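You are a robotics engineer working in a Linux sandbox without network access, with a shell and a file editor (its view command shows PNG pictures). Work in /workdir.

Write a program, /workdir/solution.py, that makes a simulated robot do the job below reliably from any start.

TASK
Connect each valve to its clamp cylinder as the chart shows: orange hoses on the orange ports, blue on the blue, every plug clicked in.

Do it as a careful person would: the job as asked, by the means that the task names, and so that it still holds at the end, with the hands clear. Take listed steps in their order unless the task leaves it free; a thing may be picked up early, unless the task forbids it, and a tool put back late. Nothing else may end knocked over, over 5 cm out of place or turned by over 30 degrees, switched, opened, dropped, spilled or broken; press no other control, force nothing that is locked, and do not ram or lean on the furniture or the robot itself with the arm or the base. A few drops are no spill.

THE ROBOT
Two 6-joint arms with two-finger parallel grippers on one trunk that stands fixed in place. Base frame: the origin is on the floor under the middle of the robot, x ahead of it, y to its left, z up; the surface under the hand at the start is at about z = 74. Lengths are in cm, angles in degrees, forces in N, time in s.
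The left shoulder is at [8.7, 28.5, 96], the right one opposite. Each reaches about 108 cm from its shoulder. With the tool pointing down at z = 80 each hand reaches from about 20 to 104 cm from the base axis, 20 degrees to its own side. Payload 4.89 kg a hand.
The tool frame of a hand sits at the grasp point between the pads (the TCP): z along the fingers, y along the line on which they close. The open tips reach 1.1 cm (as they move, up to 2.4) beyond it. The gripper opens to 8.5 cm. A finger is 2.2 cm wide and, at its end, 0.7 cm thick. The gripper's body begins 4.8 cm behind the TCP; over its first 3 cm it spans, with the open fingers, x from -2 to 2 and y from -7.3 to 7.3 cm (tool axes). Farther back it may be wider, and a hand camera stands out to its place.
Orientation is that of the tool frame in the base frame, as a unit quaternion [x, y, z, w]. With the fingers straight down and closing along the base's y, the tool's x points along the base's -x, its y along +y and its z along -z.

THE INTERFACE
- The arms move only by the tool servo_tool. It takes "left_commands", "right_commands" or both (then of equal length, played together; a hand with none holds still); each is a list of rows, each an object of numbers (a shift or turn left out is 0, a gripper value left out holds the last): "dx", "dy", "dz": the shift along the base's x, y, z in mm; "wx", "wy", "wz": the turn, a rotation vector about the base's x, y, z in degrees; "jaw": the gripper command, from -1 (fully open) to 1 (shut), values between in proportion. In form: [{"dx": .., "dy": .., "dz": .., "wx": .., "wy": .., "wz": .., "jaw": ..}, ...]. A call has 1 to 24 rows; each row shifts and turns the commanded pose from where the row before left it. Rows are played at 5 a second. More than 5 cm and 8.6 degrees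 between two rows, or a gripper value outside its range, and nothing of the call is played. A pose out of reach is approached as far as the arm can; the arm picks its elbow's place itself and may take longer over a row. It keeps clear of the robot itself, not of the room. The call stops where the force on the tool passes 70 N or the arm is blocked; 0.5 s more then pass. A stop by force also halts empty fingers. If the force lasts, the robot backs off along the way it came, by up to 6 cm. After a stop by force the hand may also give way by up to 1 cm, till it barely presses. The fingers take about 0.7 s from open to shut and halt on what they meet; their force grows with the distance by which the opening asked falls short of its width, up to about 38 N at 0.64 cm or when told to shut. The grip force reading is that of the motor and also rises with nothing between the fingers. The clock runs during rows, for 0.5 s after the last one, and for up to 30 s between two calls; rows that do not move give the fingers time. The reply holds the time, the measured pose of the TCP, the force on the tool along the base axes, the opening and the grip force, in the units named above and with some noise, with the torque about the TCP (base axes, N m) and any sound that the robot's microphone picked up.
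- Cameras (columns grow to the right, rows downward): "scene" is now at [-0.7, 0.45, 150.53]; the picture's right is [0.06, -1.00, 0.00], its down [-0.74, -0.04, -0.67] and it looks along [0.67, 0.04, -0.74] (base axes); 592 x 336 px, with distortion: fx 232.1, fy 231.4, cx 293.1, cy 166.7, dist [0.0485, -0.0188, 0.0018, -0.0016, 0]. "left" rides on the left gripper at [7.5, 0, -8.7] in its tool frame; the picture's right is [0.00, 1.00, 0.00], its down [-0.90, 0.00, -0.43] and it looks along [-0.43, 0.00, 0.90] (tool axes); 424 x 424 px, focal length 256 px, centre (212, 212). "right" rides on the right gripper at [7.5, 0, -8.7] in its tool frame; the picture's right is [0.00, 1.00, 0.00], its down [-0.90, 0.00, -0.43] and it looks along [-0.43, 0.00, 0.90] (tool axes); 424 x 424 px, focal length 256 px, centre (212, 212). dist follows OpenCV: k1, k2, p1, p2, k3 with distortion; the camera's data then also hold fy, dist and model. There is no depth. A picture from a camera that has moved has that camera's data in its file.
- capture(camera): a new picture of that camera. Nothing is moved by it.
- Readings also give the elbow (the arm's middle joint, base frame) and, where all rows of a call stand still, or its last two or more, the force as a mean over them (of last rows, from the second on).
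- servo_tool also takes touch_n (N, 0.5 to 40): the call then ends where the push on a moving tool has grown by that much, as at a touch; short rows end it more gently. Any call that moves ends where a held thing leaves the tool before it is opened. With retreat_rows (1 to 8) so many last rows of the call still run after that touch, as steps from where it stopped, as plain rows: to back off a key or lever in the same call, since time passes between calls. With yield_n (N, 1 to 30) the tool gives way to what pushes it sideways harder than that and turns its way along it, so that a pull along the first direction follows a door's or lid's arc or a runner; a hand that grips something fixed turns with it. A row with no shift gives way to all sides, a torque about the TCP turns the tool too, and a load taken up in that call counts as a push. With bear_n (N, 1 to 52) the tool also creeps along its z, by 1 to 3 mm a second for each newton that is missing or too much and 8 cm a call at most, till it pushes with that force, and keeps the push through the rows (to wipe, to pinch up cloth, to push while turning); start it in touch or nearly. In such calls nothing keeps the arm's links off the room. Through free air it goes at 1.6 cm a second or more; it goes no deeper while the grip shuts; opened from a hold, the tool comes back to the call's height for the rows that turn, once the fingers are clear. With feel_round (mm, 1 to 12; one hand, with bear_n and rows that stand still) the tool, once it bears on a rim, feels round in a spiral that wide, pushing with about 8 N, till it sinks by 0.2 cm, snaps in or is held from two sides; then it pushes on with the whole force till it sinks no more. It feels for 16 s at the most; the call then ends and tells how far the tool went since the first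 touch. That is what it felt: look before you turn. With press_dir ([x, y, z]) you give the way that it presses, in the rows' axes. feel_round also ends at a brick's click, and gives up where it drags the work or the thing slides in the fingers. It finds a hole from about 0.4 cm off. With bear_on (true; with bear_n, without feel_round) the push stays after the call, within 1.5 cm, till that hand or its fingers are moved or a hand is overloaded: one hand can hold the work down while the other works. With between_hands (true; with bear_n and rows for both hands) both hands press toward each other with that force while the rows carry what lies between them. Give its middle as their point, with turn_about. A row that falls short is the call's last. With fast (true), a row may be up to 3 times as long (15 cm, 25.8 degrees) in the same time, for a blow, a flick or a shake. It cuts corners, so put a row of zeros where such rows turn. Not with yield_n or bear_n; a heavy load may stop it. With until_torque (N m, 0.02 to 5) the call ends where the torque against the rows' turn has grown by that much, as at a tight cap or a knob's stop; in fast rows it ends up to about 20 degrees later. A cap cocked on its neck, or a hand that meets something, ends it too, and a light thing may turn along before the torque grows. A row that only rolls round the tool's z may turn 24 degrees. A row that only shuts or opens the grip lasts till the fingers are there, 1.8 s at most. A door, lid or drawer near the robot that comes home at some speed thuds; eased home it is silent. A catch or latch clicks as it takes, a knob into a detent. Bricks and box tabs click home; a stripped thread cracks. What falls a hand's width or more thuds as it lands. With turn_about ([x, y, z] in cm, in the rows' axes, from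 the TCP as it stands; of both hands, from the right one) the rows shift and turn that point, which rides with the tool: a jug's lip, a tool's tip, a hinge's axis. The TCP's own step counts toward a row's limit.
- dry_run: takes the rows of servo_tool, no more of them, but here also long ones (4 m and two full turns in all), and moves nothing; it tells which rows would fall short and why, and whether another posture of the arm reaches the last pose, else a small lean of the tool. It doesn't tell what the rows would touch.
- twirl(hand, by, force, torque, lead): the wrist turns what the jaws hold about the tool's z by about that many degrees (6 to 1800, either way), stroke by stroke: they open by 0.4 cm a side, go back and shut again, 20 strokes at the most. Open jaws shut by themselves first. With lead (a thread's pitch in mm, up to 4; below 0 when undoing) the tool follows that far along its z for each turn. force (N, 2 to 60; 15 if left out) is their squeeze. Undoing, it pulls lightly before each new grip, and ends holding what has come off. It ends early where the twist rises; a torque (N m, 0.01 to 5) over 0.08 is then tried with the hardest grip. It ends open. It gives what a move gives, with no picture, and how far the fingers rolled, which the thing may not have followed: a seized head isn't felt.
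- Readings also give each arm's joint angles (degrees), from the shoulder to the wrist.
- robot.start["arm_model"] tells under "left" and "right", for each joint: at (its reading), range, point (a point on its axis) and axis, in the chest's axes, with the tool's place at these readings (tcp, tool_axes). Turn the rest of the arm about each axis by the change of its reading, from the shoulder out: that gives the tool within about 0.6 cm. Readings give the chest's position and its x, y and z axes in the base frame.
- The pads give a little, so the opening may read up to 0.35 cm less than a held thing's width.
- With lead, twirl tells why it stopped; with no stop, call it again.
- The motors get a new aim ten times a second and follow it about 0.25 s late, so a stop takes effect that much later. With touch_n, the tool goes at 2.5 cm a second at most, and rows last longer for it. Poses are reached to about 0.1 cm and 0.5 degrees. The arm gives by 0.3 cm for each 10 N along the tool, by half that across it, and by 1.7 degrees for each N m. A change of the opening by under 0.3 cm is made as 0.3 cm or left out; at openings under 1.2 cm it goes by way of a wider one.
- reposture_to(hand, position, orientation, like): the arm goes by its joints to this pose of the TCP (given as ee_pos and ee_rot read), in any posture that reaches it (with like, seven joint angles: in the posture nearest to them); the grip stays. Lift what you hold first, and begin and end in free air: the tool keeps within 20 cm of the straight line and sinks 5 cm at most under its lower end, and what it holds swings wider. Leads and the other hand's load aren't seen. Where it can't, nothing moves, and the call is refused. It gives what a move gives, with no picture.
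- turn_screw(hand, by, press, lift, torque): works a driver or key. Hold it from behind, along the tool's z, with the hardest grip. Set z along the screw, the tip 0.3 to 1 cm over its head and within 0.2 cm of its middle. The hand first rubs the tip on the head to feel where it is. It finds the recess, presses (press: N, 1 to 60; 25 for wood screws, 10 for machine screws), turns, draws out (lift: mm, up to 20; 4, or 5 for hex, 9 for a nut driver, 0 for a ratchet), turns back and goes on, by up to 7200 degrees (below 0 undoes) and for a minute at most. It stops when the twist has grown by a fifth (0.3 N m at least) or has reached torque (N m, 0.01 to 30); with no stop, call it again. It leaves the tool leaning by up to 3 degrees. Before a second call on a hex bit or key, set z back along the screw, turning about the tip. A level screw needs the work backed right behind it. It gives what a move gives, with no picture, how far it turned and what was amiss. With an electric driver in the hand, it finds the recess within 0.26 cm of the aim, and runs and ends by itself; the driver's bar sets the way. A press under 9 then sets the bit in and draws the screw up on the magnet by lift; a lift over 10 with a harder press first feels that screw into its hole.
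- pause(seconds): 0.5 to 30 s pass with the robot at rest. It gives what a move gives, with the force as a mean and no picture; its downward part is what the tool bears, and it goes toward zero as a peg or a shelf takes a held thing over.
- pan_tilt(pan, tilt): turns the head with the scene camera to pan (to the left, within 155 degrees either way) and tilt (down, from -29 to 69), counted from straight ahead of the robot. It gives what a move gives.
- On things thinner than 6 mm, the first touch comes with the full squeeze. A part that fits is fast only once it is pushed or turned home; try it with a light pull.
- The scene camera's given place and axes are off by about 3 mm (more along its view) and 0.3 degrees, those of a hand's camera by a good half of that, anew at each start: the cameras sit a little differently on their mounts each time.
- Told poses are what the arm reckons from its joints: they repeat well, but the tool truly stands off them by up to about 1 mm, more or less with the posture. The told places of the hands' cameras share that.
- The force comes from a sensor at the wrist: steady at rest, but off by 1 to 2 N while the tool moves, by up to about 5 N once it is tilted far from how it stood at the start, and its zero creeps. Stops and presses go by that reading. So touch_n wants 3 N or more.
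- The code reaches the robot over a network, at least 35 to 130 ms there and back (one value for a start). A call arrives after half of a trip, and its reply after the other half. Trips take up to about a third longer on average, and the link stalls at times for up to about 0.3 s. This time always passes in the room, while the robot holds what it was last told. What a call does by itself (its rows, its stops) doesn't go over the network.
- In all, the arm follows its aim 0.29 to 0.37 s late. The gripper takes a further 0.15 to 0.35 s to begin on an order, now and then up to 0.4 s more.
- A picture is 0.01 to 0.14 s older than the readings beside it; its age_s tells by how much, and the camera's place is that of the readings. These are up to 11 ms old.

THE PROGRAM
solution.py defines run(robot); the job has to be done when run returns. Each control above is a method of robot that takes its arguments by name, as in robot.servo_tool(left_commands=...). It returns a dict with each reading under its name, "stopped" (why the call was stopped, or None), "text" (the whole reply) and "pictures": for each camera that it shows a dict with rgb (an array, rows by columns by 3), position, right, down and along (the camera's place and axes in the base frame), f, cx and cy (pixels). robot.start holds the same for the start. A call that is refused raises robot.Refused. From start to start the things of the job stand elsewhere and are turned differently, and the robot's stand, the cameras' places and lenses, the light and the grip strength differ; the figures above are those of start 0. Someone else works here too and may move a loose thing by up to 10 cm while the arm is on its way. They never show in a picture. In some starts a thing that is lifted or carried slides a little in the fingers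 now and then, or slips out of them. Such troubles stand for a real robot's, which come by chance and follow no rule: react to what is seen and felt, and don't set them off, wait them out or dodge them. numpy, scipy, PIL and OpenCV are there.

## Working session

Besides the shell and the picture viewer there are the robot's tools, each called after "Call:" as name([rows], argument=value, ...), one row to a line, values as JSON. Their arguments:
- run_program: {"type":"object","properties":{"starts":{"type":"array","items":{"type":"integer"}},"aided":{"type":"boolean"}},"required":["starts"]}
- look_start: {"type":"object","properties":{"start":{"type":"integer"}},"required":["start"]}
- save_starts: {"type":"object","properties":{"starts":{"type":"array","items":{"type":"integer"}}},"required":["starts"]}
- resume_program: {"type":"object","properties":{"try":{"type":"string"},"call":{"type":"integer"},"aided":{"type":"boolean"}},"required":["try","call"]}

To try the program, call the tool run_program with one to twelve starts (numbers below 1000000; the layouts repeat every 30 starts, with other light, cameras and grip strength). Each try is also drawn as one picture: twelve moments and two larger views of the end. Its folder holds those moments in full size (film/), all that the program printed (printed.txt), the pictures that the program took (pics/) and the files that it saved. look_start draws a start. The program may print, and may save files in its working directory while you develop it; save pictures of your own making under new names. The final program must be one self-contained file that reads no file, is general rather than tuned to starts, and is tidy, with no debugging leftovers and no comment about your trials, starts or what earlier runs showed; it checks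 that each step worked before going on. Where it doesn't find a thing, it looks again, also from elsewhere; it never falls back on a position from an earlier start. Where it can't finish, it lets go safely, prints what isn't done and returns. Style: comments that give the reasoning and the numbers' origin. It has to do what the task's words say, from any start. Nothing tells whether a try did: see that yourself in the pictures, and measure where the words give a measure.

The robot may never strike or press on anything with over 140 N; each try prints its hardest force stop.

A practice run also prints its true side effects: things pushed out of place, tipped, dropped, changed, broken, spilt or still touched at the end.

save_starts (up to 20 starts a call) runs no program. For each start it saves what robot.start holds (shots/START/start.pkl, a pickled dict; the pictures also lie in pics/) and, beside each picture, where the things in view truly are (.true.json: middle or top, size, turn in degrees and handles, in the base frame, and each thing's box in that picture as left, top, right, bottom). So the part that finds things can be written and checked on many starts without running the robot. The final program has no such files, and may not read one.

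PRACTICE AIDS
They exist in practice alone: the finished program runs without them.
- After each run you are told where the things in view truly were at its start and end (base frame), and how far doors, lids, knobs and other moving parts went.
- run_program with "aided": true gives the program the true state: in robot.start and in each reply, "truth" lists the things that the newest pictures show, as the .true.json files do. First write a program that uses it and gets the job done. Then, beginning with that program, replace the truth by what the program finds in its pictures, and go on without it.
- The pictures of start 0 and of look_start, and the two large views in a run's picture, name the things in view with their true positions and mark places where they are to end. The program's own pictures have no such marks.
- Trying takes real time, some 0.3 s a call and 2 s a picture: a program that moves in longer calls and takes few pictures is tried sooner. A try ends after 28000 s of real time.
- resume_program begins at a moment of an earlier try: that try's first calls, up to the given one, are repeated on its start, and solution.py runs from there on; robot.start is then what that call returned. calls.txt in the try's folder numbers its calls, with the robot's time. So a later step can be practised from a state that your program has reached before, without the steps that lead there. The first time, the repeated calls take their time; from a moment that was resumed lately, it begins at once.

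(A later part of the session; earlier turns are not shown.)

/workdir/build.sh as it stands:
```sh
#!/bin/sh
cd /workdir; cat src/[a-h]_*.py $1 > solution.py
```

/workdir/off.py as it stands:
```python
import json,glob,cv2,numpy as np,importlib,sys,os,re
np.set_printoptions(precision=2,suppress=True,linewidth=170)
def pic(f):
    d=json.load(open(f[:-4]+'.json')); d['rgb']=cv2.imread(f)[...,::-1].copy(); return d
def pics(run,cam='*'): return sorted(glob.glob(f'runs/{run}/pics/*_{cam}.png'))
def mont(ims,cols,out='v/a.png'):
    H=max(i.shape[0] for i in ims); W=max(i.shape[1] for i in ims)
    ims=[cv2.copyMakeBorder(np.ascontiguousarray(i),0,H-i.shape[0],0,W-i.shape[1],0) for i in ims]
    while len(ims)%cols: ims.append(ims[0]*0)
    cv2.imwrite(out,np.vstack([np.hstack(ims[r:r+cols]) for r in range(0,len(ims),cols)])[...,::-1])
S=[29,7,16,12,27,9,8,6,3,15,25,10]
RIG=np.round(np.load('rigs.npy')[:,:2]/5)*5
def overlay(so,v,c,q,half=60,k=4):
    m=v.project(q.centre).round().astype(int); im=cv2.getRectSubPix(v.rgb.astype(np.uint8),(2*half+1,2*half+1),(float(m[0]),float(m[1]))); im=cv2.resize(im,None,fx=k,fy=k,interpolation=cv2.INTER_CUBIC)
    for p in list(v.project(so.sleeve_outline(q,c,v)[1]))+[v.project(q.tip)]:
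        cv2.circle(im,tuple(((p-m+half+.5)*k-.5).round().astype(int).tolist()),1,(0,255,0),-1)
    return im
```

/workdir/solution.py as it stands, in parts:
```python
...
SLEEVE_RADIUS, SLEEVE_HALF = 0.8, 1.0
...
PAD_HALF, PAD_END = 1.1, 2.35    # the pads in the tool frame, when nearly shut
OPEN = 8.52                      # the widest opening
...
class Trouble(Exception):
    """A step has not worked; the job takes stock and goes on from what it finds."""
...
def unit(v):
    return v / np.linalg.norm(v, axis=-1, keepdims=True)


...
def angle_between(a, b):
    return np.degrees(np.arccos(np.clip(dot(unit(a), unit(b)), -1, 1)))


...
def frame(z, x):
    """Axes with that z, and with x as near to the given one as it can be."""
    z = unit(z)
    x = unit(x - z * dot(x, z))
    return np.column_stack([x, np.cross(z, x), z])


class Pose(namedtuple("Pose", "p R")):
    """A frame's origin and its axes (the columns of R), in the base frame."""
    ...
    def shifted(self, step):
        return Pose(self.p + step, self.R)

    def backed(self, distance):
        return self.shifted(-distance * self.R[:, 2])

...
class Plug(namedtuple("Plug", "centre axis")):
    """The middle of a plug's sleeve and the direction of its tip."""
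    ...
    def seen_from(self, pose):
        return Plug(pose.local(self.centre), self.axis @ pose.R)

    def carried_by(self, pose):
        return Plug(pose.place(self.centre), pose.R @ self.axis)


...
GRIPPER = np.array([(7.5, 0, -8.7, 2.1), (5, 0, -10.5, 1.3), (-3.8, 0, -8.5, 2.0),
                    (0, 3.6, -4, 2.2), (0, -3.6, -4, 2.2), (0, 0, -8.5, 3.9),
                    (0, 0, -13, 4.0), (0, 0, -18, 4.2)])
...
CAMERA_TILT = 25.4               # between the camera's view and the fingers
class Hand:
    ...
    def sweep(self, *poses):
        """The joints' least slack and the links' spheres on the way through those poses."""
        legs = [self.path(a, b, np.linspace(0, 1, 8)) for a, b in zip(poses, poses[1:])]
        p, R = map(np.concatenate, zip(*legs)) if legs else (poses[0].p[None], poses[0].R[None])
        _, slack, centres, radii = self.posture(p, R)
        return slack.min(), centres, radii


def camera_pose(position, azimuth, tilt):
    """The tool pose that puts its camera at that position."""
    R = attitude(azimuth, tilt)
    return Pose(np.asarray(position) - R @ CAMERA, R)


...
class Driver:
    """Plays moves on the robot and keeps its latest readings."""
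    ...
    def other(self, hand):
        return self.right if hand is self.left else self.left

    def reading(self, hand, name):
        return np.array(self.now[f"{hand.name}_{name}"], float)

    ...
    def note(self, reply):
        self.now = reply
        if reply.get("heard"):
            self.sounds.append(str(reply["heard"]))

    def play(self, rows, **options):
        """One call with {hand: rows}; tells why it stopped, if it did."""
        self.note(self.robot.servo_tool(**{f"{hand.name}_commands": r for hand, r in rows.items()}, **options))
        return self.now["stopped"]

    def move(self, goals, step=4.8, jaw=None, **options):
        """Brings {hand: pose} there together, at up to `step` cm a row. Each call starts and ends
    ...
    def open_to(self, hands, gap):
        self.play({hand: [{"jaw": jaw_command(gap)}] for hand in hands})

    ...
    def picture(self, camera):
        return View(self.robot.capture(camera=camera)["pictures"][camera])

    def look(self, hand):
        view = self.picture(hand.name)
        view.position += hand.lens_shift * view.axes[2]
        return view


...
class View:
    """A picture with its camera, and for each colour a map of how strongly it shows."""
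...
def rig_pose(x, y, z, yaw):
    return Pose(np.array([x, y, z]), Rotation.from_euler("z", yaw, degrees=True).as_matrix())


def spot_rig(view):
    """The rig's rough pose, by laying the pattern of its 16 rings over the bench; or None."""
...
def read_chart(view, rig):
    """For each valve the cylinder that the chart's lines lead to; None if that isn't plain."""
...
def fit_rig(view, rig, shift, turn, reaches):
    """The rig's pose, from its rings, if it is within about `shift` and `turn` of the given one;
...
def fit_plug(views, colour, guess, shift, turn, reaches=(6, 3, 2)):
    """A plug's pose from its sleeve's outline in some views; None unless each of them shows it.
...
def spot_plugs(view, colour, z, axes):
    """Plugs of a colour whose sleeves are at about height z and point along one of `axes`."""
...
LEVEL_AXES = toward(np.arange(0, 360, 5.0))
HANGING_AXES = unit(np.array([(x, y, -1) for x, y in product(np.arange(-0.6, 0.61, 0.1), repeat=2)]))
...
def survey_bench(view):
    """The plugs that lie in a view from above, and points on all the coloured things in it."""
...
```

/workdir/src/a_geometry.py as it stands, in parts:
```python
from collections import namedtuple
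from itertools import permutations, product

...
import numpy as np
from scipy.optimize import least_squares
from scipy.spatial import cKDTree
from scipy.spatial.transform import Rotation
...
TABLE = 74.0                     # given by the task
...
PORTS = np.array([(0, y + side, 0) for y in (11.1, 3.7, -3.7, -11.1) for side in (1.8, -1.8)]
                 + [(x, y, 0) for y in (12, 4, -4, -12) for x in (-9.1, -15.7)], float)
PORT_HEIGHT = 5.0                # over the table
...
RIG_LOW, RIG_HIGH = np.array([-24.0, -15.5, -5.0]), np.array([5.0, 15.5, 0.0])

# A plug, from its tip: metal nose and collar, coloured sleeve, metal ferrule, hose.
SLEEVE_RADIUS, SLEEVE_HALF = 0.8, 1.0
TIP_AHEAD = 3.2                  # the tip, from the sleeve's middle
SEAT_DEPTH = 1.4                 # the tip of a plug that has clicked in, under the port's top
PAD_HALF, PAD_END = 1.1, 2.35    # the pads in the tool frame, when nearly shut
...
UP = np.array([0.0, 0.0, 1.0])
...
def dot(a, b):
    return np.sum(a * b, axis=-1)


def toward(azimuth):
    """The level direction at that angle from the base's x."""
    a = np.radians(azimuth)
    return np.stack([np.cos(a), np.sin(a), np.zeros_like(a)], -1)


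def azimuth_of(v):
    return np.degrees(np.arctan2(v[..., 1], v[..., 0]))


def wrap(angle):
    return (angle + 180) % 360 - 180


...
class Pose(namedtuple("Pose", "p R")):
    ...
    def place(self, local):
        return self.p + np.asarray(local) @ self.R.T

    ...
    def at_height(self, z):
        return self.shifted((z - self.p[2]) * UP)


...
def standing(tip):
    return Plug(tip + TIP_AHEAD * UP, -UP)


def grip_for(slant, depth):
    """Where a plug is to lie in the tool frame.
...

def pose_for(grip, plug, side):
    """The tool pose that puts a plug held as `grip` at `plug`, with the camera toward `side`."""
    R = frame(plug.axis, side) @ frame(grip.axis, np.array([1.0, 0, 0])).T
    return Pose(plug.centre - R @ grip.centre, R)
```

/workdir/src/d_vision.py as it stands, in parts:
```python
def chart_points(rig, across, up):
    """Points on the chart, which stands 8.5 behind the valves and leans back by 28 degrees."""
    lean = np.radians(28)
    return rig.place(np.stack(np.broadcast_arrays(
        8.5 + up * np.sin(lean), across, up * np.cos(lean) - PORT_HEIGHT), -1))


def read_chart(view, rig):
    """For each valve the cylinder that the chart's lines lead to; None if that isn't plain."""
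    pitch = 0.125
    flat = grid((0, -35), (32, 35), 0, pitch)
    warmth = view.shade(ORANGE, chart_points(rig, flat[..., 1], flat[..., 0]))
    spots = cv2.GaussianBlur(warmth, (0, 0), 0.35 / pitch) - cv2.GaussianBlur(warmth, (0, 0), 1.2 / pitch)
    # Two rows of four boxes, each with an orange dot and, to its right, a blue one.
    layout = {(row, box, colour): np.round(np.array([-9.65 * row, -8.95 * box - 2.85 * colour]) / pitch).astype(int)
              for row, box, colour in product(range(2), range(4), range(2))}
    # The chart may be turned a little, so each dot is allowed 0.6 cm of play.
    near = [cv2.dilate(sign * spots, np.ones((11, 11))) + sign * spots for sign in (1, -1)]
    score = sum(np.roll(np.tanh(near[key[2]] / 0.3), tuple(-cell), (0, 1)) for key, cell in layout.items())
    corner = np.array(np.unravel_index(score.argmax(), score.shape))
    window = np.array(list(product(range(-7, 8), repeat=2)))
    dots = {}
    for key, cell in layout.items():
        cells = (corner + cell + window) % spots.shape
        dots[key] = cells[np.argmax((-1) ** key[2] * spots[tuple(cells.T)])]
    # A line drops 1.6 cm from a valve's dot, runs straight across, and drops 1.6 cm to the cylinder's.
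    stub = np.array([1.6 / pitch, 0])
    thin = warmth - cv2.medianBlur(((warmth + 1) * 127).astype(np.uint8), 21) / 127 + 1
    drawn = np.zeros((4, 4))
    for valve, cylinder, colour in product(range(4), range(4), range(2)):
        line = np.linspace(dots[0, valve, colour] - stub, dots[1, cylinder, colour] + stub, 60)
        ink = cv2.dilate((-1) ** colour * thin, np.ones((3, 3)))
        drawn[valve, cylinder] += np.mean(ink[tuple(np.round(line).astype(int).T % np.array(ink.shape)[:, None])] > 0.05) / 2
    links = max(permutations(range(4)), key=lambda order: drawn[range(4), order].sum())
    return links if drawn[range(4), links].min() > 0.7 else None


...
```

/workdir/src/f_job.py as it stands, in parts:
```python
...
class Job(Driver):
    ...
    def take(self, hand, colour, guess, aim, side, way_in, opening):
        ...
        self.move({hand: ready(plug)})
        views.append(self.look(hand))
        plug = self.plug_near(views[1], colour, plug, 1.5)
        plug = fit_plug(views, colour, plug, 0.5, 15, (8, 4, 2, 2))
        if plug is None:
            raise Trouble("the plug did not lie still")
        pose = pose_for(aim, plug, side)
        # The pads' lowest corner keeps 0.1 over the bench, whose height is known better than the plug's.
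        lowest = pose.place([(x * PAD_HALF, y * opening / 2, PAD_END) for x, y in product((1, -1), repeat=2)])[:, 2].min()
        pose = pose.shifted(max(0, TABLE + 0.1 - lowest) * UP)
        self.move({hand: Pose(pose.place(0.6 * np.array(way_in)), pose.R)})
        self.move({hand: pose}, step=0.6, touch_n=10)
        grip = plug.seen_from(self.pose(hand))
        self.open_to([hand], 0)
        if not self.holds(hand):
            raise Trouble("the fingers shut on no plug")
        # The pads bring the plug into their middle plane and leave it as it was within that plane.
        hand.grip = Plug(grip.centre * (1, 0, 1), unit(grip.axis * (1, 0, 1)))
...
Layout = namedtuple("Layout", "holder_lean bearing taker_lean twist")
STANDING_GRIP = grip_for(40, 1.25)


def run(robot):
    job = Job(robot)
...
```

View /workdir/v/a.png

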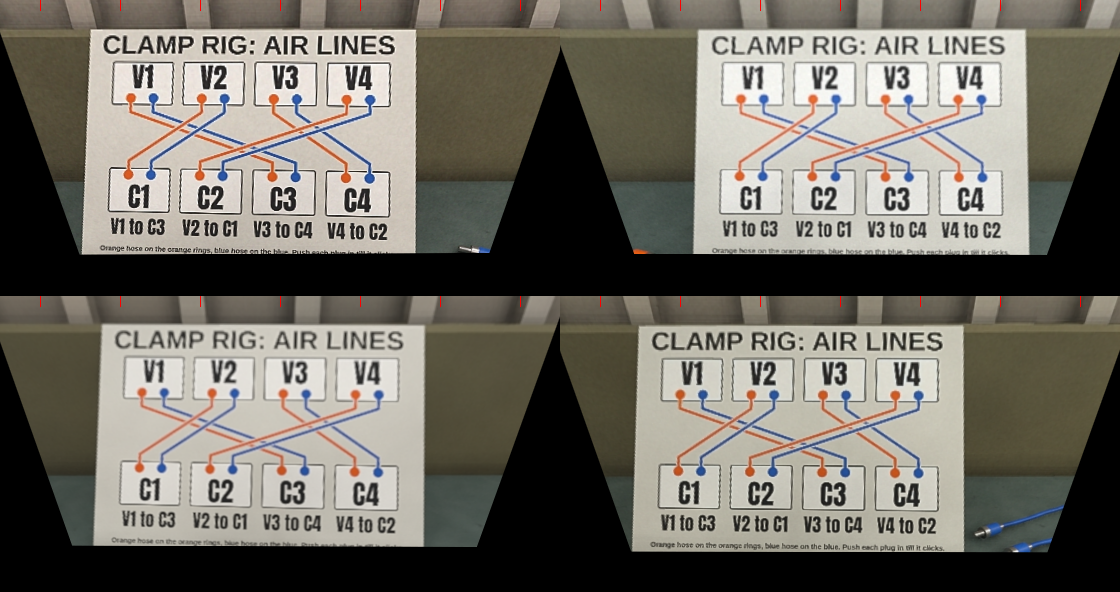

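```bash
cd /workdir; python - <<'E'
s=open('src/d_vision.py').read()
s=s.replace('''    """For each valve the cylinder that the chart's lines lead to; None if that isn't plain."""''','''    """For each valve the cylinder that the chart's lines lead to, and how far to the left of the
    rig's middle the chart stands; None if that isn't plain."""''')
s=s.replace('''    return links if drawn[range(4), links].min() > 0.7 else None''','''    middle = np.mean([flat[tuple(cell)][1] for cell in dots.values()])
    return (links, middle) if drawn[range(4), links].min() > 0.7 else None''')
open('src/d_vision.py','w').write(s)
E
mv src/f_job.py old_f_job.py
cat > src/f_plan.py <<'E'
# ---------------------------------------------------------------- room to move, and the order of the hoses
ARCH_TOP = TABLE + 25            # no hose between two ports stands higher
MARGIN = 1.0                     # kept round the spheres that stand for the arm
# The ways in which a hand may lean over a port, as azimuths from the rig's x.
LEANS = {"left": np.arange(45, 196, 15), "right": np.arange(165, 316, 15)}
# Spheres round the fingers and the plug between them (tool frame).
FINGERS = np.array([(0, 1.3, 1, 1.3), (0, -1.3, 1, 1.3), (0, 1.8, -1.5, 1.6), (0, -1.8, -1.5, 1.6)])

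End = namedtuple("End", "port lean")         # where a hand puts its end of a hose, and how


def box_distance(points, low, high):
    return np.linalg.norm(np.maximum(np.maximum(low - points, points - high), 0), axis=-1)


def upright(grip, tip, lean):
    """The tool pose that holds a plug tip down at that point."""
    return pose_for(grip, standing(tip), toward(lean))


def arch(a, b):
    """Points on a hose between two ports: half an ellipse, 35 cm long, from the plugs' tops."""
    t = np.linspace(0, np.pi, 36)[:, None]
    height = np.sqrt(max(2 * (35 / np.pi) ** 2 - dot(a - b, a - b) / 4, 0))
    return (a + b) / 2 + np.cos(t) * (a - b) / 2 + (PLUG_TOP + height * np.sin(t)) * UP


class Room:
    """What stands on the bench, and whether the arms keep clear of it and of each other."""

    def __init__(self, rig):
        self.rig = rig
        self.yaw = azimuth_of(rig.R[:, 0])
        self.chart = (-30, 30)   # its extent along the rig's y; until it is read, all that it may be
        self.seated = set()      # ports whose plug has clicked in

    def port(self, index):
        return self.rig.place(PORTS[index])

    def at(self, x, y, z):
        """The point at x and y of the rig's frame and at the base's height z."""
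        return self.rig.place((x, y, z - self.rig.p[2]))

    def clearance(self, centres, radii, arches):
        """How far spheres stay from bench, rig and chart, and if asked from the hoses on the rig."""
        local = self.rig.local(centres)
        lean = Rotation.from_euler("y", CHART_LEAN, degrees=True).as_matrix()
        gaps = [centres[..., 2] - TABLE, box_distance(local, RIG_LOW, RIG_HIGH),
                box_distance((local - (CHART_BEHIND, 0, -PORT_HEIGHT)) @ lean,
                             (0, self.chart[0], 0), (10, self.chart[1], CHART_HEIGHT))]
        if arches and self.seated:
            ends = PORTS[list(self.seated)]
            gaps.append(box_distance(local, ends.min(0), np.r_[ends.max(0)[:2], ARCH_TOP - self.rig.p[2]]))
        return (np.min(gaps, 0) - radii).min()

    def can_go(self, routes, arches=True):
        """Whether {hand: poses} can be gone through; two routes are gone in step."""
        spheres = []
        for hand, poses in routes.items():
            slack, centres, radii = hand.sweep(*poses)
            if slack < 0 or self.clearance(centres, radii, arches) < MARGIN:
                return False
            spheres.append((centres, radii))
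        return len(spheres) < 2 or gap_between(*spheres) > MARGIN


def gap_between(first, second):
    (a, ra), (b, rb) = first, second
    return (np.linalg.norm(a[:, :, None] - b[:, None], axis=-1) - ra[:, None] - rb).min()


class Order:
    """Which hose goes on next, by which hand at which end, and leaning which way.

    A hand that comes down on a hose already there may get caught under it, so the order is the
    one that keeps the grippers clearest of them, within the arms' easy reach. With 256 sets of
    finished hoses, the least cost still to come is simply worked out for every set.
    """

    def __init__(self, room, hands, links):
        self.hands = hands
        # A hose is named by its valve's port.
        self.ports = [(k, 8 + 2 * links[k // 2] + k % 2) for k in range(8)]
        arches = np.array([arch(*map(room.port, ports)) for ports in self.ports])
        self.strain, self.overlap, spheres = {}, {}, {}
        for hand, port in product(hands, range(16)):
            rated = [self.rate(room, hand, room.port(port), room.yaw + lean, arches) for lean in LEANS[hand.name]]
            self.strain[hand, port], self.overlap[hand, port], spheres[hand, port] = zip(*rated)
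        self.crowding = {}
        for ports in self.ports + [ports[::-1] for ports in self.ports]:
            gaps = np.array([[gap_between(a, b) for b in spheres[hands[1], ports[1]]]
                             for a in spheres[hands[0], ports[0]]])
            self.crowding[ports] = np.where(gaps < MARGIN, np.inf, np.maximum(5 - gaps, 0) ** 2 / 4)
        self.to_come = {frozenset(range(8)): 0.0}
        for count in range(7, -1, -1):
            for done in map(frozenset, combinations(range(8), count)):
                self.to_come[done] = self.choices(done)[0][0]

    @staticmethod
    def rate(room, hand, port, lean, arches):
        """The cost of a way to plug a port in itself, and for each hose that may be there by then."""
        home = upright(STANDING_GRIP, port - SEAT_DEPTH * UP, lean)
        slack, centres, radii = hand.sweep(home, home.at_height(ARCH_TOP + 7))
        fits = slack > 0 and room.clearance(centres, radii, False) > MARGIN
        strain = (max(25 - slack, 0) / 12) ** 2 + ((wrap(lean - room.yaw - 180) * hand.side + 45) / 90) ** 2
        parts = np.r_[FINGERS, GRIPPER]
        away = arches[:, :, None] - home.place(parts[:, :3])
        # What lies over a part of the gripper is met on the way down; the deeper it is pushed, the worse.
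        over = np.maximum(away[..., 2], 0)
        inside = parts[:, 3] + 1.5 - np.linalg.norm(away - over[..., None] * UP, axis=-1)
        overlap = (np.clip(inside / 3, 0, 1) * (1 + over / 5)).max(2).sum(1) / 2
        return strain if fits else np.inf, overlap, (centres, radii)

    def choices(self, done):
        """(cost, hose, {hand: End}) for each hose still to do and both ways round, the best first."""
        choices = []
        for hose in set(range(8)) - done:
            for ports in (self.ports[hose], self.ports[hose][::-1]):
                first, second = (self.strain[key] + np.array(self.overlap[key])[:, list(done)].sum(1)
                                 for key in zip(self.hands, ports))
                cost = first[:, None] + second + self.crowding[ports]
                picks = np.unravel_index(cost.argmin(), cost.shape)
                choices.append((cost.min() + self.to_come[done | {hose}], hose,
                                {hand: End(port, LEANS[hand.name][k]) for hand, port, k in zip(self.hands, ports, picks)}))
        return sorted(choices, key=lambda choice: choice[0])


E
python - <<'E'
s=open('/workdir/src/a_geometry.py').read()
s=s.replace("from itertools import permutations, product","from itertools import combinations, permutations, product").replace("from scipy.optimize import least_squares\n","")
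s=s.replace('''
# A plug, from''','''# The chart stands behind the valves' row and leans back.
CHART_BEHIND, CHART_LEAN, CHART_HEIGHT, CHART_HALF = 8.5, 28, 30.5, 21.0

# A plug, from''')
s=s.replace('''
PAD_HALF,''','''PLUG_TOP = 3.7                   # and the end of its ferrule, over the port's top

PAD_HALF,''',1)
s=s.replace('''def pose_for(''','''STANDING_GRIP = grip_for(40, 1.25)


def pose_for(''')
open('/workdir/src/a_geometry.py','w').write(s)
s=open('/workdir/src/d_vision.py').read()
s=s.replace('''    """Points on the chart, which stands 8.5 behind the valves and leans back by 28 degrees."""
    lean = np.radians(28)''','''    lean = np.radians(CHART_LEAN)''').replace("8.5 + up *","CHART_BEHIND + up *")
open('/workdir/src/d_vision.py','w').write(s)
E
./build.sh; cat > t11.py <<'E'
from off import *
import pickle,time
from solution import *
class Fake:
    def __init__(s,k): s.start=pickle.load(open(f'shots/{k}/start.pkl','rb'))
for s in (7,12,27,9,29,8,2):
    d=Driver(Fake(s)); room=Room(rig_pose(*RIG[s],79,0)); room.chart=(-25,25); t=time.time()
    o=Order(room,d.hands,(2,0,3,1)); done=frozenset(); out=[]
    while len(done)<8:
        c,h,e=o.choices(done)[0]; done|={h}; out.append('%d:L%d/%d R%d/%d (%.1f)'%(h,*e[d.left],*e[d.right],c-o.to_come[done]))
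    print(s,RIG[s],round(time.time()-t,1),'\n  ',*out)
E
python t11.py
```

```text
7 [90. -0.] 0.6 
   5:L5/135 R15/225 (0.0) 4:L4/135 R14/285 (0.4) 2:L8/135 R2/195 (0.1) 3:L9/135 R3/195 (9.5) 0:L0/120 R12/165 (0.5) 6:L10/195 R6/255 (1.5) 1:L1/90 R13/195 (10.4) 7:L11/165 R7/240 (0.1)
12 [ 75. -10.] 0.6 
   2:L8/135 R2/225 (0.0) 3:L9/135 R3/225 (0.0) 0:L0/120 R12/225 (0.0) 4:L14/165 R4/285 (0.6) 5:L15/135 R5/300 (1.4) 6:L10/195 R6/270 (1.1) 1:L1/90 R13/195 (9.0) 7:L11/165 R7/240 (0.1)
27 [75. 10.] 0.6 
   2:L8/135 R2/225 (0.0) 3:L9/120 R3/225 (0.0) 0:L0/120 R12/225 (0.0) 4:L14/165 R4/285 (0.6) 5:L15/135 R5/300 (2.3) 6:L10/195 R6/270 (1.1) 1:L1/90 R13/195 (9.0) 7:L11/165 R7/240 (0.1)
9 [80. 10.] 0.6 
   2:L8/135 R2/225 (0.0) 3:L9/135 R3/225 (0.0) 4:L4/195 R14/255 (0.8) 0:L0/120 R12/195 (0.1) 5:L15/135 R5/285 (3.1) 6:L10/195 R6/270 (1.1) 1:L1/90 R13/195 (9.0) 7:L11/165 R7/240 (0.1)
29 [85.  5.] 0.6 
   2:L8/135 R2/225 (0.0) 3:L9/135 R3/225 (0.0) 4:L4/195 R14/255 (0.8) 0:L0/120 R12/195 (0.1) 5:L15/135 R5/270 (8.7) 6:L10/195 R6/270 (1.1) 1:L1/90 R13/195 (9.0) 7:L11/165 R7/240 (0.1)
8 [ 80. -10.] 0.6 
   2:L8/135 R2/225 (0.0) 3:L9/135 R3/225 (0.0) 0:L0/120 R12/225 (0.0) 4:L14/165 R4/285 (0.6) 5:L15/135 R5/285 (2.7) 6:L10/195 R6/270 (1.1) 1:L1/90 R13/195 (9.0) 7:L11/165 R7/240 (0.1)
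2 [80.  0.] 0.5 
   2:L8/135 R2/225 (0.0) 3:L9/135 R3/225 (0.0) 0:L0/120 R12/225 (0.0) 4:L14/165 R4/285 (0.6) 5:L15/135 R5/285 (2.7) 6:L10/195 R6/270 (1.1) 1:L1/90 R13/195 (9.0) 7:L11/165 R7/240 (0.1)
```

```bash
cd /workdir; cat > src/g_job.py <<'E'
# ---------------------------------------------------------------- the job
CARRY = TABLE + 18               # a plug's tip at this height lets the other hang clear of the rig
STAND = TABLE + 4                # and at this height it stands the other on the bench
SPAN = 7.5                       # how far aside the other plug hangs

# A way to hand the free plug over: the holder's lean, the free plug's bearing from the held one,
# the taker's lean, and a cost for the twist that this will leave in the hose.
Layout = namedtuple("Layout", "holder_lean bearing taker_lean cost")


class Job(Driver):
    def __init__(self, robot):
        super().__init__(robot)
        self.room = None
        self.order = None
        self.done = frozenset()  # the hoses that are on
        self.clutter = {}        # for each place surveyed, points on the hoses that lay there

    # ------------------------------------------------------------ places for the hands
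    def over(self, hand, x, y, height):
        """The hand with its camera looking straight down on that place of the rig's frame."""
        return camera_pose(self.room.at(x, y, TABLE + height), -90 * hand.side, -CAMERA_TILT)

    def home(self, hand):
        """Where a hand waits: over the hoses of its own side, all of them in its view."""
        return self.over(hand, -17, 41 * hand.side, 39)

    def go_home(self, hands):
        low = {hand: self.pose(hand).at_height(ARCH_TOP) for hand in hands if self.pose(hand).p[2] < ARCH_TOP - 3}
        if low:
            self.move(low)
        self.move({hand: self.home(hand) for hand in hands})

    def held(self, hand):
        return hand.grip.carried_by(self.pose(hand))

    # ------------------------------------------------------------ rig and chart
    def find_rig(self):
        rig = spot_rig(View(self.robot.start["pictures"]["scene"]))
        for pan, tilt in ((0, 45), (20, 50), (-20, 50), (0, 60)):
            if rig is None:
                self.move({hand: camera_pose((55, 55 * hand.side, 115), -90 * hand.side, -CAMERA_TILT)
                           for hand in self.hands})
                self.note(self.robot.pan_tilt(pan=pan, tilt=tilt))
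                rig = spot_rig(self.picture("scene"))
        if rig is None:
            raise Trouble("the rig was not found")
        self.room = Room(rig)
        self.go_home(self.hands)
        found = [self.measure_rig(hand) for hand in (self.right, self.left)]
        self.room = Room(rig_pose(*np.mean([rig.p for rig in found], 0),
                                  np.mean([azimuth_of(rig.R[:, 0]) for rig in found])))

    def measure_rig(self, hand):
        """The rig's pose as a hand's camera sees it. That camera's told place is worst along its view;
        seen from straight above, the error shows as one of the ports' height, and is taken off."""
        for x, y, height in ((-12, 7, 31), (-16, 12, 34), (-8, 12, 28)):
            self.move({hand: self.over(hand, x, y * hand.side, height)})
            view = self.look(hand)
            rough = spot_rig(view)
            if rough is not None:
                rig, seen = fit_rig(view, rough, 0.5, 1.0, (5, 3, 2))
                if np.sum(seen > 0.6) >= 8:
                    hand.lens_shift += rig.p[2] - TABLE - PORT_HEIGHT
                    if hand is self.right:
                        self.go_home([hand])
                    return rig.at_height(TABLE + PORT_HEIGHT)
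        raise Trouble("the rig's ports could not be made out")

    def find_links(self):
        for spot in ((-20, 0, 24), (-26, 7, 26), (-26, -7, 26), (-16, 0, 22)):
            # The camera looks level, so that the chart lies in the half of the picture that has no fingers.
            self.move({self.left: camera_pose(self.room.rig.place(spot), self.room.yaw + 180, 62)})
            chart = read_chart(self.look(self.left), self.room.rig)
            if chart is not None:
                links, middle = chart
                print("The chart shows", ", ".join(f"V{v + 1} to C{c + 1}" for v, c in enumerate(links)))
                self.room.chart = (middle - CHART_HALF, middle + CHART_HALF)
                self.order = Order(self.room, self.hands, links)
                return self.go_home([self.left])
        raise Trouble("the chart could not be read")

    # ------------------------------------------------------------ taking a plug
    def take(self, hand, colour, guess, aim, side, way_in, opening):
        """Measures a plug and grips it as near as can be to `aim`, with the camera toward `side`.
        The hand comes in along `way_in` (tool frame)."""
        def ready(plug):
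            pose = pose_for(aim, plug, side)
            return Pose(pose.place(way_in), pose.R)

        # Two pictures from 7 cm apart, without a turn between them, give its distance and its lean.
        front, other = ready(guess), self.other(hand)
        away = np.sign(dot(front.R[:, 1], front.p - self.pose(other).p)) * front.R[:, 1]
        asides = [front.shifted(step * away + UP) for step in (7, -7, 5, -5, 3)]
        aside = next((pose for pose in asides if self.room.can_go({hand: [pose], other: [self.pose(other)]})), front)
        self.move({hand: aside}, jaw=opening)
        views = [self.look(hand)]
        plug = self.plug_near(views[0], colour, guess, 3.0)
        self.move({hand: ready(plug)})
        views.append(self.look(hand))
        plug = self.plug_near(views[1], colour, plug, 1.5)
        plug = fit_plug(views, colour, plug, 0.5, 15, (8, 4, 2, 2))
        if plug is None:
            raise Trouble("the plug did not lie still")
        pose = pose_for(aim, plug, side)
        # The pads' lowest corner keeps 0.1 over the bench, whose height is known better than the plug's.
        lowest = pose.place([(x * PAD_HALF, y * opening / 2, PAD_END) for x, y in product((1, -1), repeat=2)])[:, 2].min()
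        pose = pose.shifted(max(0, TABLE + 0.1 - lowest) * UP)
        self.move({hand: Pose(pose.place(0.6 * np.array(way_in)), pose.R)})
        self.move({hand: pose}, step=0.6, touch_n=10)
        grip = plug.seen_from(self.pose(hand))
        self.open_to([hand], 0)
        if not self.holds(hand):
            raise Trouble("the fingers shut on no plug")
        # The pads bring the plug into their middle plane and leave it as it was within that plane.
        hand.grip = Plug(grip.centre * (1, 0, 1), unit(grip.axis * (1, 0, 1)))
        hand.colour = colour
        self.check_grip(hand, self.look(hand))

    def check_grip(self, hand, view):
        return fit_plug([view], hand.colour, self.held(hand), 0.3, 3)

    def holds(self, hand):
        return abs(self.reading(hand, "finger_gap") - 2 * SLEEVE_RADIUS) < 0.3

    @staticmethod
    def plug_near(view, colour, guess, within):
        """The plug that a view shows about where it is guessed to be."""
        axes = LEVEL_AXES if guess.axis[2] > -0.5 else HANGING_AXES
        spotted = spot_plugs(view, colour, guess.centre[2], axes[angle_between(axes, guess.axis) < 40])
        for plug in sorted(spotted, key=lambda plug: np.linalg.norm(plug.centre - guess.centre)):
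            plug = fit_plug([view], colour, plug, (0.5, 0.5, 0.1), (8, 3) if axes is LEVEL_AXES else 8)
            if plug is not None and np.linalg.norm(plug.centre - guess.centre) < within:
                return plug
        raise Trouble("the plug is not where it was")

    # ------------------------------------------------------------ from the bench
    def survey(self):
        loose = []
        for hand in self.hands:
            found, self.clutter[hand.name] = survey_bench(self.look(hand))
            loose += found
        return loose

    def front(self, hand, grip):
        """Off the rig's near corner, from where a held plug is brought to the hand-over."""
        return upright(grip, self.room.at(-33, 26 * hand.side, CARRY), 90 * hand.side)

    def way_out(self, hand, grip, plug):
        """Poses that lift a lying plug, turn it tip down well away from the rig, and bring it to the front."""
        x, y, _ = self.room.rig.local(plug.tip)
        flank = self.room.at(np.clip(x, -20, -12), hand.side * max(hand.side * y, 32), CARRY)
        lifted = pose_for(grip, plug, UP).shifted(10 * UP - 3 * plug.axis)
        return [lifted, upright(grip, flank, 180), self.front(hand, grip)]

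    def choose(self, loose):
        """The hose to do next with its ends, the plug to start it with, the hand to take that, and how."""
        options = []
        for later, hose, ends in self.order.choices(self.done):
            twists = {(hand, side): min(layout.cost for layout in self.layouts(hand, side, ends))
                      for hand, side in product(self.hands, (1, -1))}
            for item, hand, slant in product(loose, self.hands, (36, 42, 48)):
                if item.colour == hose % 2 and later < np.inf:
                    cost = (later + twists[hand, item.side] + 4 * (not item.whole) - item.covers
                            + 4 * max(0, 2.4 - item.room) + (slant - 36) / 12)
                    options.append((cost, hose, ends, item, hand, slant))
        blocked = set()
        for _, hose, ends, item, hand, slant in sorted(options, key=lambda option: option[0]):
            if (id(item), hand, slant) not in blocked:
                # A plug's axis is 0.8 over the bench and the pads' corner 0.1.
                grip = grip_for(slant, SLEEVE_RADIUS - 0.1)
                pose = pose_for(grip, item.plug, UP)
                route = [self.home(hand), pose.shifted(12 * UP), pose] + self.way_out(hand, grip, item.plug)
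                if self.room.can_go({hand: route, self.other(hand): [self.home(self.other(hand))]}):
                    return hose, ends, item, hand, grip
                blocked.add((id(item), hand, slant))
        raise Trouble("no hose can be taken")

    def pick(self, item, hand, grip):
        pose = pose_for(grip, item.plug, UP)
        # A finger is 0.7 thick and has to come down between this plug and what lies beside it.
        opening = np.clip(2 * (item.room - 0.9), 2.2, 3.2)
        self.move({hand: pose.shifted(12 * UP)}, jaw=opening)
        self.take(hand, item.colour, item.plug, grip, UP, 4 * UP @ pose.R, opening)
        for pose in self.way_out(hand, hand.grip, self.held(hand)):
            self.move({hand: pose})

    # ------------------------------------------------------------ from hand to hand
    def layouts(self, holder, side, ends):
        last_bearing = azimuth_of(PORTS[ends[self.left].port] - PORTS[ends[self.right].port])
        last_bearing = 90 + wrap(last_bearing - 90)
        for across, turn in product((180, 135, 90, 45, 0), (0, 90, -90, 45, -45)):
            # `across` leads from the right hand's plug to the left hand's.
            bearing = across if holder is self.right else across + 180
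            leans = {holder: (bearing + 90 * side) % 360, self.other(holder): (bearing + turn) % 360}
            if 180 <= leans[self.right] <= 315 and 45 <= leans[self.left] <= 180:
                twist = sum(ends[hand].lean - leans[hand] for hand in self.hands) - 2 * (last_bearing - across)
                awkward = sum((wrap(leans[hand] - 112 * hand.side) / 90) ** 2 for hand in self.hands)
                yield Layout(leans[holder], bearing, leans[self.other(holder)], (twist / 150) ** 2 + awkward)

    def free_spots(self):
        """Places on the bench before the rig to stand a plug on, the best first."""
        hoses = cKDTree(np.vstack(list(self.clutter.values()) + [self.room.rig.p])[:, :2])
        spots = [self.room.at(x, y, TABLE) for x in (-33, -37, -41) for y in (0, 5, -5, 10, -10)]
        return sorted(spots, key=lambda spot: 0.1 * np.linalg.norm(spot - spots[0]) - min(hoses.query(spot[:2])[0], 10))

    def plan_hand_over(self, holder, side, ends):
        taker = self.other(holder)
        for layout in sorted(self.layouts(holder, side, ends), key=lambda layout: layout.cost):
            for spot in self.free_spots():
                held = upright(holder.grip, spot - (SPAN + 2) * toward(layout.bearing) + (STAND - TABLE) * UP,
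                               layout.holder_lean)
                above = held.shifted(2 * toward(layout.bearing) + (CARRY - STAND) * UP)
                taking = upright(STANDING_GRIP, spot, layout.taker_lean)
                seeking = taking.backed(12).shifted(-SPAN / 2 * toward(layout.bearing))
                if (self.room.can_go({holder: [held], taker: [self.home(taker), seeking, taking]})
                        and self.room.can_go({holder: [self.pose(holder), above, held]})):
                    return layout, above, held, seeking
        raise Trouble("there is no room to hand the hose over")

    def hand_over(self, holder, side, ends):
        """Stands the free plug on the bench, which stops its swing, and takes it with the other hand."""
        taker = self.other(holder)
        layout, above, held, seeking = self.plan_hand_over(holder, side, ends)
        self.move({holder: above})
        self.move({holder: above.shifted((STAND - CARRY) * UP)}, step=2.0)
        self.move({holder: held}, step=1.0)
        self.move({taker: seeking}, jaw=OPEN)
        spot = self.held(holder).tip + (SPAN + 2) * toward(layout.bearing) - (STAND - TABLE) * UP
        plug = self.plug_near(self.look(taker), holder.colour, standing(spot), 7)
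        self.take(taker, holder.colour, plug, STANDING_GRIP, toward(layout.taker_lean), (0, 0, -5), 4.0)

    # ------------------------------------------------------------ onto the ports
    def over_ports(self, ends, z):
        """Poses that hold both plugs' tips at height z over their ports."""
        return {hand: upright(hand.grip, self.room.at(*PORTS[end.port][:2], z), self.room.yaw + end.lean)
                for hand, end in ends.items()}

    def bring_to_ports(self, ends):
        crossing = ARCH_TOP + 2 if self.room.seated else CARRY
        self.move({hand: self.pose(hand).shifted((crossing - self.held(hand).tip[2]) * UP) for hand in self.hands})
        self.move(self.over_ports(ends, crossing))
        self.move(self.over_ports(ends, TABLE + PORT_HEIGHT + 2.5), step=2.5)

    def clicked(self):
        clicks, self.sounds = [s for s in self.sounds if "snap" in s or "click" in s], []
        return bool(clicks)

    def plug_in(self, hand, end):
        """Pushes the held plug into a port, from just above it, till it clicks."""
        view = self.look(hand)
        self.check_grip(hand, view)
        rig, seen = fit_rig(view, self.room.rig, 0.2, 0.05, (5, 3, 2))
        port = rig.place(PORTS[end.port]) if seen[end.port] > 0.3 else self.room.port(end.port)
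        self.move({hand: upright(hand.grip, port + 0.4 * UP, self.room.yaw + end.lean)}, step=1.0)
        self.sounds = []
        self.play({hand: [{"dz": -2.0}] * 8}, touch_n=8)
        if port[2] - self.held(hand).tip[2] < 0.4:
            self.play({hand: [{}] * 10}, bear_n=30, press_dir=[0, 0, -1], feel_round=4)
        else:
            self.play({hand: [{"dz": -1.5}] * 16}, touch_n=30)
        if not self.clicked():
            tip = (self.pose(hand).R @ hand.grip.tip).tolist()
            rows = [{axis: turn} for axis in ("wx", "wy") for turn in (1.5, 1.5, -1.5, -1.5, -1.5, -1.5, 1.5, 1.5)]
            self.play({hand: rows}, bear_n=30, press_dir=[0, 0, -1], turn_about=tip)
            if not self.clicked():
                raise Trouble("the plug did not click in")
        self.room.seated.add(end.port)

    def let_go(self):
        self.open_to(self.hands, 3.0)
        for hand in self.hands:
            hand.grip = None
        self.move({hand: self.pose(hand).backed(4) for hand in self.hands}, step=1.5)
        self.move({hand: self.pose(hand).backed((ARCH_TOP + 3 - self.pose(hand).p[2]) / -self.pose(hand).R[2, 2])
                   for hand in self.hands}, step=3.0)
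        self.move({hand: self.home(hand) for hand in self.hands}, jaw=OPEN)

    def connect(self):
        hose, ends, item, hand, grip = self.choose(self.survey())
        self.pick(item, hand, grip)
        self.hand_over(hand, item.side, ends)
        self.bring_to_ports(ends)
        for hand in self.hands:
            self.plug_in(hand, ends[hand])
        self.let_go()
        self.done |= {hose}


def run(robot):
    job = Job(robot)
    job.find_rig()
    job.find_links()
    while len(job.done) < 8:
        job.connect()
E
cat > src/y_debug.py <<'E'


# ======== debugging layer
import json as _json, traceback as _tb, time as _time
np.set_printoptions(precision=2, suppress=True, linewidth=200)
_LOG = []
_J = [None]
_TRUTH = [None]
def _log(*a):
    j = _J[0]
    _LOG.append("%6.1f " % (j.now.get("time_s", 0) if j else 0) + " ".join(map(str, a)))
    open("log.txt", "a").write(_LOG[-1] + "\n")
def _fmt(x):
    if isinstance(x, Hand): return x.name
    if isinstance(x, View): return "view"
    if isinstance(x, dict): return "{" + ",".join(_fmt(k) + ":" + _fmt(v) for k, v in x.items()) + "}"
    if isinstance(x, Pose): return "P" + str(x.p)
    if isinstance(x, Plug): return "Plug%s%s" % (x.centre, x.axis)
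    if isinstance(x, (tuple, list)): return "(" + ",".join(map(_fmt, x)) + ")"
    if isinstance(x, (float, np.floating)): return "%.2f" % x
    return str(x)
def _trace(name, args=True, res=False):
    if not hasattr(Job, name): return
    f = getattr(Job, name)
    def g(self, *a, **k):
        _J[0] = self
        _log(name, _fmt(a) if args else "")
        try:
            r = f(self, *a, **k)
        except Trouble as e:
            if not getattr(e, "_told", 0): _log("  TROUBLE in", name, ":", e); e._told = 1
            raise
        if res: _log("  ->", _fmt(r))
        return r
    setattr(Job, name, g)
for _n in ("pick", "hand_over", "bring_to_ports", "let_go", "survey", "recover", "relocate", "regrip", "pull_out", "set_down", "search", "back_to_front"): _trace(_n, False)
for _n in ("take", "plug_in"): _trace(_n)
for _n in ("choose", "plan_hand_over"): _trace(_n, False, True)
_pic0 = Driver.picture
def _pic(self, camera):
    r = self.robot.capture(camera=camera)
    _TRUTH[0] = r.get("truth")
    return View(r["pictures"][camera])
Driver.picture = _pic
def _true_err(self, hand):
    if not _TRUTH[0] or hand.grip is None: return ""
    h = self.held(hand); c = h.centre + 0.7 * h.axis
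    ps = [np.array(t.get("middle", t.get("top"))) for t in _TRUTH[0] if "plug" in t["name"]]
    if not ps: return ""
    p = min(ps, key=lambda p: np.linalg.norm(p - c))
    F = frame(h.axis, self.pose(hand).R[:, 0])
    return "true(out,y,along)=%s" % ((p - c) @ F)
_cg0 = Job.check_grip
def _cg(self, hand, view):
    r = _cg0(self, hand, view)
    h = self.held(hand); F = frame(h.axis, self.pose(hand).R[:, 0])
    _log("  grip", hand.name, _fmt(hand.grip), "gap %.2f" % self.reading(hand, "finger_gap"),
         "seen", r if not isinstance(r, Plug) else "%s %s" % ((r.centre - h.centre) @ F, np.degrees(r.axis @ F)[:2]), _true_err(self, hand))
    return r
Job.check_grip = _cg
_play0 = Driver.play
def _play(self, rows, **o):
    r = _play0(self, rows, **o)
    if r or o or self.now.get("heard"):
        for h in rows:
            _log("    play", h.name, o if len(str(o)) < 70 else list(o), "|", r, "|", self.now.get("heard") or "", "F", self.reading(h, "wrist_force"),
                 "tip %s" % self.room.rig.local(self.held(h).tip) if h.grip is not None else "tcp %s" % self.pose(h).p)
    return r
Driver.play = _play
_run0 = run
def run(robot):
    try:
        _run0(robot)
    except Exception as e:
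        _log(_tb.format_exc()); print("EXC", repr(e))
        for c in ("scene", "left", "right"): robot.capture(camera=c)
    print("done", sorted(_J[0].done), "t=%.0f" % _J[0].now["time_s"], "troubles:", [l.split(":", 1)[1].strip()[:40] for l in _LOG if "TROUBLE" in l])
E
./build.sh src/y_debug.py; python - <<'E'
import json
d=json.load(open('/workdir/shots/7/pics/000_scene.true.json')); print(json.dumps(d)[:700])
E
cat > t8.py <<'E'
from off import *
import pickle,time
from solution import *
import solution
solution._log=lambda *a:None
class Fake:
    def __init__(s,k): s.start=pickle.load(open(f'shots/{k}/start.pkl','rb'))
for s in S:
    j=Job(Fake(s)); j.room=Room(rig_pose(*RIG[s],79,0)); loose=[]
    links,m=read_chart(View(pic(pics(f'013_start{s}','left')[2])),j.room.rig); j.room.chart=(m-21,m+21); j.order=Order(j.room,j.hands,links)
    for h in j.hands:
        f,j.clutter[h.name]=survey_bench(View(pic(pics(f'013_start{s}',h.name)[1]))); loose+=f
    print(s,RIG[s],round(m,1),''.join('w' if l.whole else '-' for l in loose),''.join('c' if l.covers else '-' for l in loose),np.array([l.room for l in loose]).round(1))
    out=[];t=time.time()
    for l in loose:
        try:
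            hose,ends,item,h,g=j.choose([l]); o=h.name[0]+str(int(round(np.degrees(np.arcsin(g.axis[0])))))
            h.grip=g; P=j.front(h,g); j.pose=lambda hh:P
            L=j.plan_hand_over(h,item.side,ends)[0]; o+=':%d/%d/%d'%L[:3]
        except Trouble as e: o='X'+str(e)[:5]
        out.append(o)
    print('   ',*out,round(time.time()-t,1))
E
python t8.py
```

```text
{"time_s": 0.0, "things": [{"name": "orange air hose", "centre": [61.8, -34.3, 74.4], "corners": [[61.4, -25.3, 74.8], [58.5, -40.6, 74.3], [62.3, -41.5, 74.3], [65.9, -26.3, 74.8]], "top_z": 74.8, "box": [332, 157, 368, 168]}, {"name": "orange hose plug", "centre": [61.8, -23.1, 74.8], "size": [1.6, 1.6, 5.0], "yaw": -12.0, "tilt": 90, "foot_top_z": [74.0, 75.6], "box": [322, 163, 333, 167]}, {"name": "orange hose plug", "centre": [66.3, -24.0, 74.8], "size": [1.6, 1.6, 5.0], "yaw": -12.0, "tilt": 90, "foot_top_z": [74.0, 75.6], "box": [322, 155, 333, 159]}, {"name": "blue air hose", "centre": [49.0, 21.8, 74.4], "corners": [[47.7, 28.8, 74.3], [44.2, 27.2, 74.3], [50.8, 13.0, 74.8], [55.0,
29 [85.  5.] 5.1 wwwwww--wwww--- -c-c--cc------- [3.8 1.2 3.8 1.2 3.8 3.7 3.3 4.5 5.  3.5 3.7 5.  5.  1.2 5. ]
    l36:90/360/270 l36:90/360/270 l36:90/180/270 l36:90/180/270 l36:90/360/270 l36:135/225/270 l36:135/225/270 l36:135/225/270 r36:270/0/90 r36:270/0/90 r36:225/135/135 r36:225/135/135 Xno ho Xno ho Xno ho 0.2
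7 [90. -0.] 3.8 ww----ww----wwww ----------c-c-c- [3.8 3.8 1.2 3.8 1.2 1.2 3.8 4.  3.6 3.8 2.7 2.9 3.8 3.  3.6 3.9]
    l36:90/360/270 l36:180/270/225 l42:180/270/225 l36:90/360/270 l36:90/360/270 l36:90/360/270 l36:90/360/270 l36:135/225/270 r36:225/135/135 r36:270/0/90 r36:270/0/90 r36:270/0/90 r36:270/180/90 r36:270/0/90 r36:270/0/90 r36:270/180/90 0.3
16 [90.  0.] 1.5 ----wwwwwwwwwwww cc----cc-------- [3.7 3.8 3.7 3.5 3.8 3.8 1.2 4.6 3.7 3.8 3.8 3.6 3.9 1.2 2.3 2.2]
    l36:180/270/225 l36:90/360/270 l36:90/360/270 l36:90/360/270 l36:135/225/270 l36:90/360/270 l36:135/225/270 l36:90/360/270 r36:225/135/135 r36:270/0/90 r36:225/135/135 r36:270/0/90 r36:270/180/90 Xno ho r36:270/180/90 r36:270/0/90 0.3
12 [ 75. -10.] -2.7 ww--ww--wwwwwwww cc----cc-------- [1.8 1.9 1.2 1.2 3.7 3.8 2.1 2.  3.8 3.8 3.4 1.3 1.2 1.3 1.2 1.2]
    l36:90/360/270 l36:90/180/270 l36:90/360/270 l36:90/360/270 l36:135/225/225 l36:90/360/270 l36:90/360/270 l36:135/225/225 r36:270/0/90 r36:225/135/135 r36:225/135/135 r36:270/0/90 r36:270/0/90 r36:270/180/90 r36:270/180/90 r36:270/0/90 0.4
27 [75. 10.] 2.6 ww--wwwwww----ww ----------cccc-- [3.8 2.3 2.5 2.7 3.8 3.9 1.4 1.5 3.8 3.6 3.7 3.8 3.8 3.5 3.9 3.9]
    l36:90/180/270 l36:90/360/270 l36:90/180/270 l36:90/180/270 l36:135/225/225 l36:90/360/270 l36:135/225/225 l36:90/360/270 l36:90/180/270 r36:225/135/135 r36:270/0/90 r36:225/135/135 r36:270/0/90 r36:270/0/90 r36:270/0/90 r36:270/180/90 0.3
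9 [80. 10.] 5.3 wwwwww----wwww-- ----------cc--cc [1.2 3.7 3.8 3.8 3.9 3.8 3.6 1.5 1.2 1.2 1.2 1.2 2.6 2.5 3.8 1.4]
    Xno ho l36:90/180/270 l36:90/360/270 l36:90/180/270 l36:90/360/270 l36:135/225/225 l36:135/225/225 l36:90/360/270 l36:90/180/270 l36:90/180/270 r36:270/0/90 r36:225/135/135 r36:225/135/180 r36:270/0/90 r36:270/0/90 r36:225/135/180 0.3
8 [ 80. -10.] 4.3 ww--ww----ww---- cc----cccc--cc-- [2.8 2.7 3.6 3.7 3.9 3.8 3.3 3.3 2.2 2.1 3.7 3.6 1.7 1.9 3.8 3.6]
    l36:90/360/270 l36:90/180/270 l36:90/360/270 l36:90/360/270 l36:135/225/225 l36:90/360/270 l36:135/225/225 l36:135/225/225 r36:270/0/90 r36:270/0/90 r36:270/0/90 r36:225/135/135 r36:270/180/90 r36:270/0/90 r36:270/0/90 r36:270/0/90 0.3
6 [80.  0.] 2.4 -----wwwwwwwwww cc--c---------- [2.2 1.2 3.8 3.6 3.8 3.9 3.8 3.8 3.6 3.7 3.7 3.4 3.6 3.8 3.5]
    l36:90/360/270 l36:90/360/270 l36:90/180/270 l36:90/180/270 l36:135/225/225 l36:135/225/225 l36:90/360/270 r36:225/135/135 r36:270/0/90 r36:270/0/90 r36:225/135/135 r36:270/180/90 r36:270/0/90 r36:270/180/90 r36:270/0/90 0.2
3 [75. -5.] -1.8 ww--wwwwww----ww ----------c-c--- [1.6 1.5 1.2 1.2 3.7 3.9 3.  3.1 3.8 3.8 2.5 3.3 2.5 3.6 3.8 3.8]
    l36:90/180/270 l36:90/360/270 l36:90/360/270 l36:90/360/270 l36:135/225/225 l36:90/360/270 l36:90/360/270 l36:135/225/225 r36:270/0/90 r36:225/135/135 r36:225/135/135 r36:225/135/135 r36:270/0/90 r36:270/0/90 r36:270/180/90 r36:270/0/90 0.2
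15 [75. -5.] -1.3 w-w---wwww--wwww ----------ccc-c- [3.8 1.2 3.8 1.2 1.2 1.2 3.7 3.9 3.6 3.7 3.9 3.9 2.7 3.5 2.7 1.5]
    l36:90/180/270 Xno ho l36:90/360/270 l42:90/360/270 r36:270/180/90 r36:270/0/90 l36:90/360/270 l36:135/225/225 r36:270/0/90 r36:225/135/135 r36:225/135/135 r36:270/0/90 r36:270/0/90 r36:270/0/90 r36:270/180/90 r36:270/180/90 0.3
25 [80. -0.] -0.3 wwwwwwwwwwwwww-- --------cc----cc [3.8 3.5 1.2 3.7 3.6 3.8 3.6 3.7 2.7 2.9 2.8 2.4 3.8 3.9 3.2 3.1]
    l36:90/180/270 l36:90/360/270 l36:90/360/270 l36:90/180/270 l36:135/225/225 l36:90/360/270 l36:135/225/225 l36:90/360/270 r36:270/0/90 r36:225/135/135 r36:270/0/90 r36:225/135/135 r36:270/180/90 r36:270/0/90 r36:270/0/90 r36:270/180/90 0.3
10 [75. -5.] -7.5 wwwwwwwwww--ww-- ---------------- [3.6 3.8 1.7 1.8 3.8 3.8 2.1 2.3 3.8 3.8 2.9 3.8 4.4 3.6 3.8 2.5]
    l36:90/360/270 l36:90/180/270 l36:90/360/270 l36:90/180/270 l36:135/225/225 l36:90/360/270 l36:90/360/270 l36:135/225/225 r36:270/0/90 r36:225/135/135 r36:225/135/135 r36:225/135/135 r36:270/180/90 r36:270/0/90 r36:270/0/90 r36:270/0/90 0.2
```

```bash
cd /workdir; sed -i 's/np.array(t.get("middle", t.get("top"))) for t in _TRUTH\[0\]/np.array(t["centre"]) for t in (_TRUTH[0]["things"] if isinstance(_TRUTH[0], dict) else _TRUTH[0])/' src/y_debug.py; ./build.sh src/y_debug.py
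```

```text
(no output)
```

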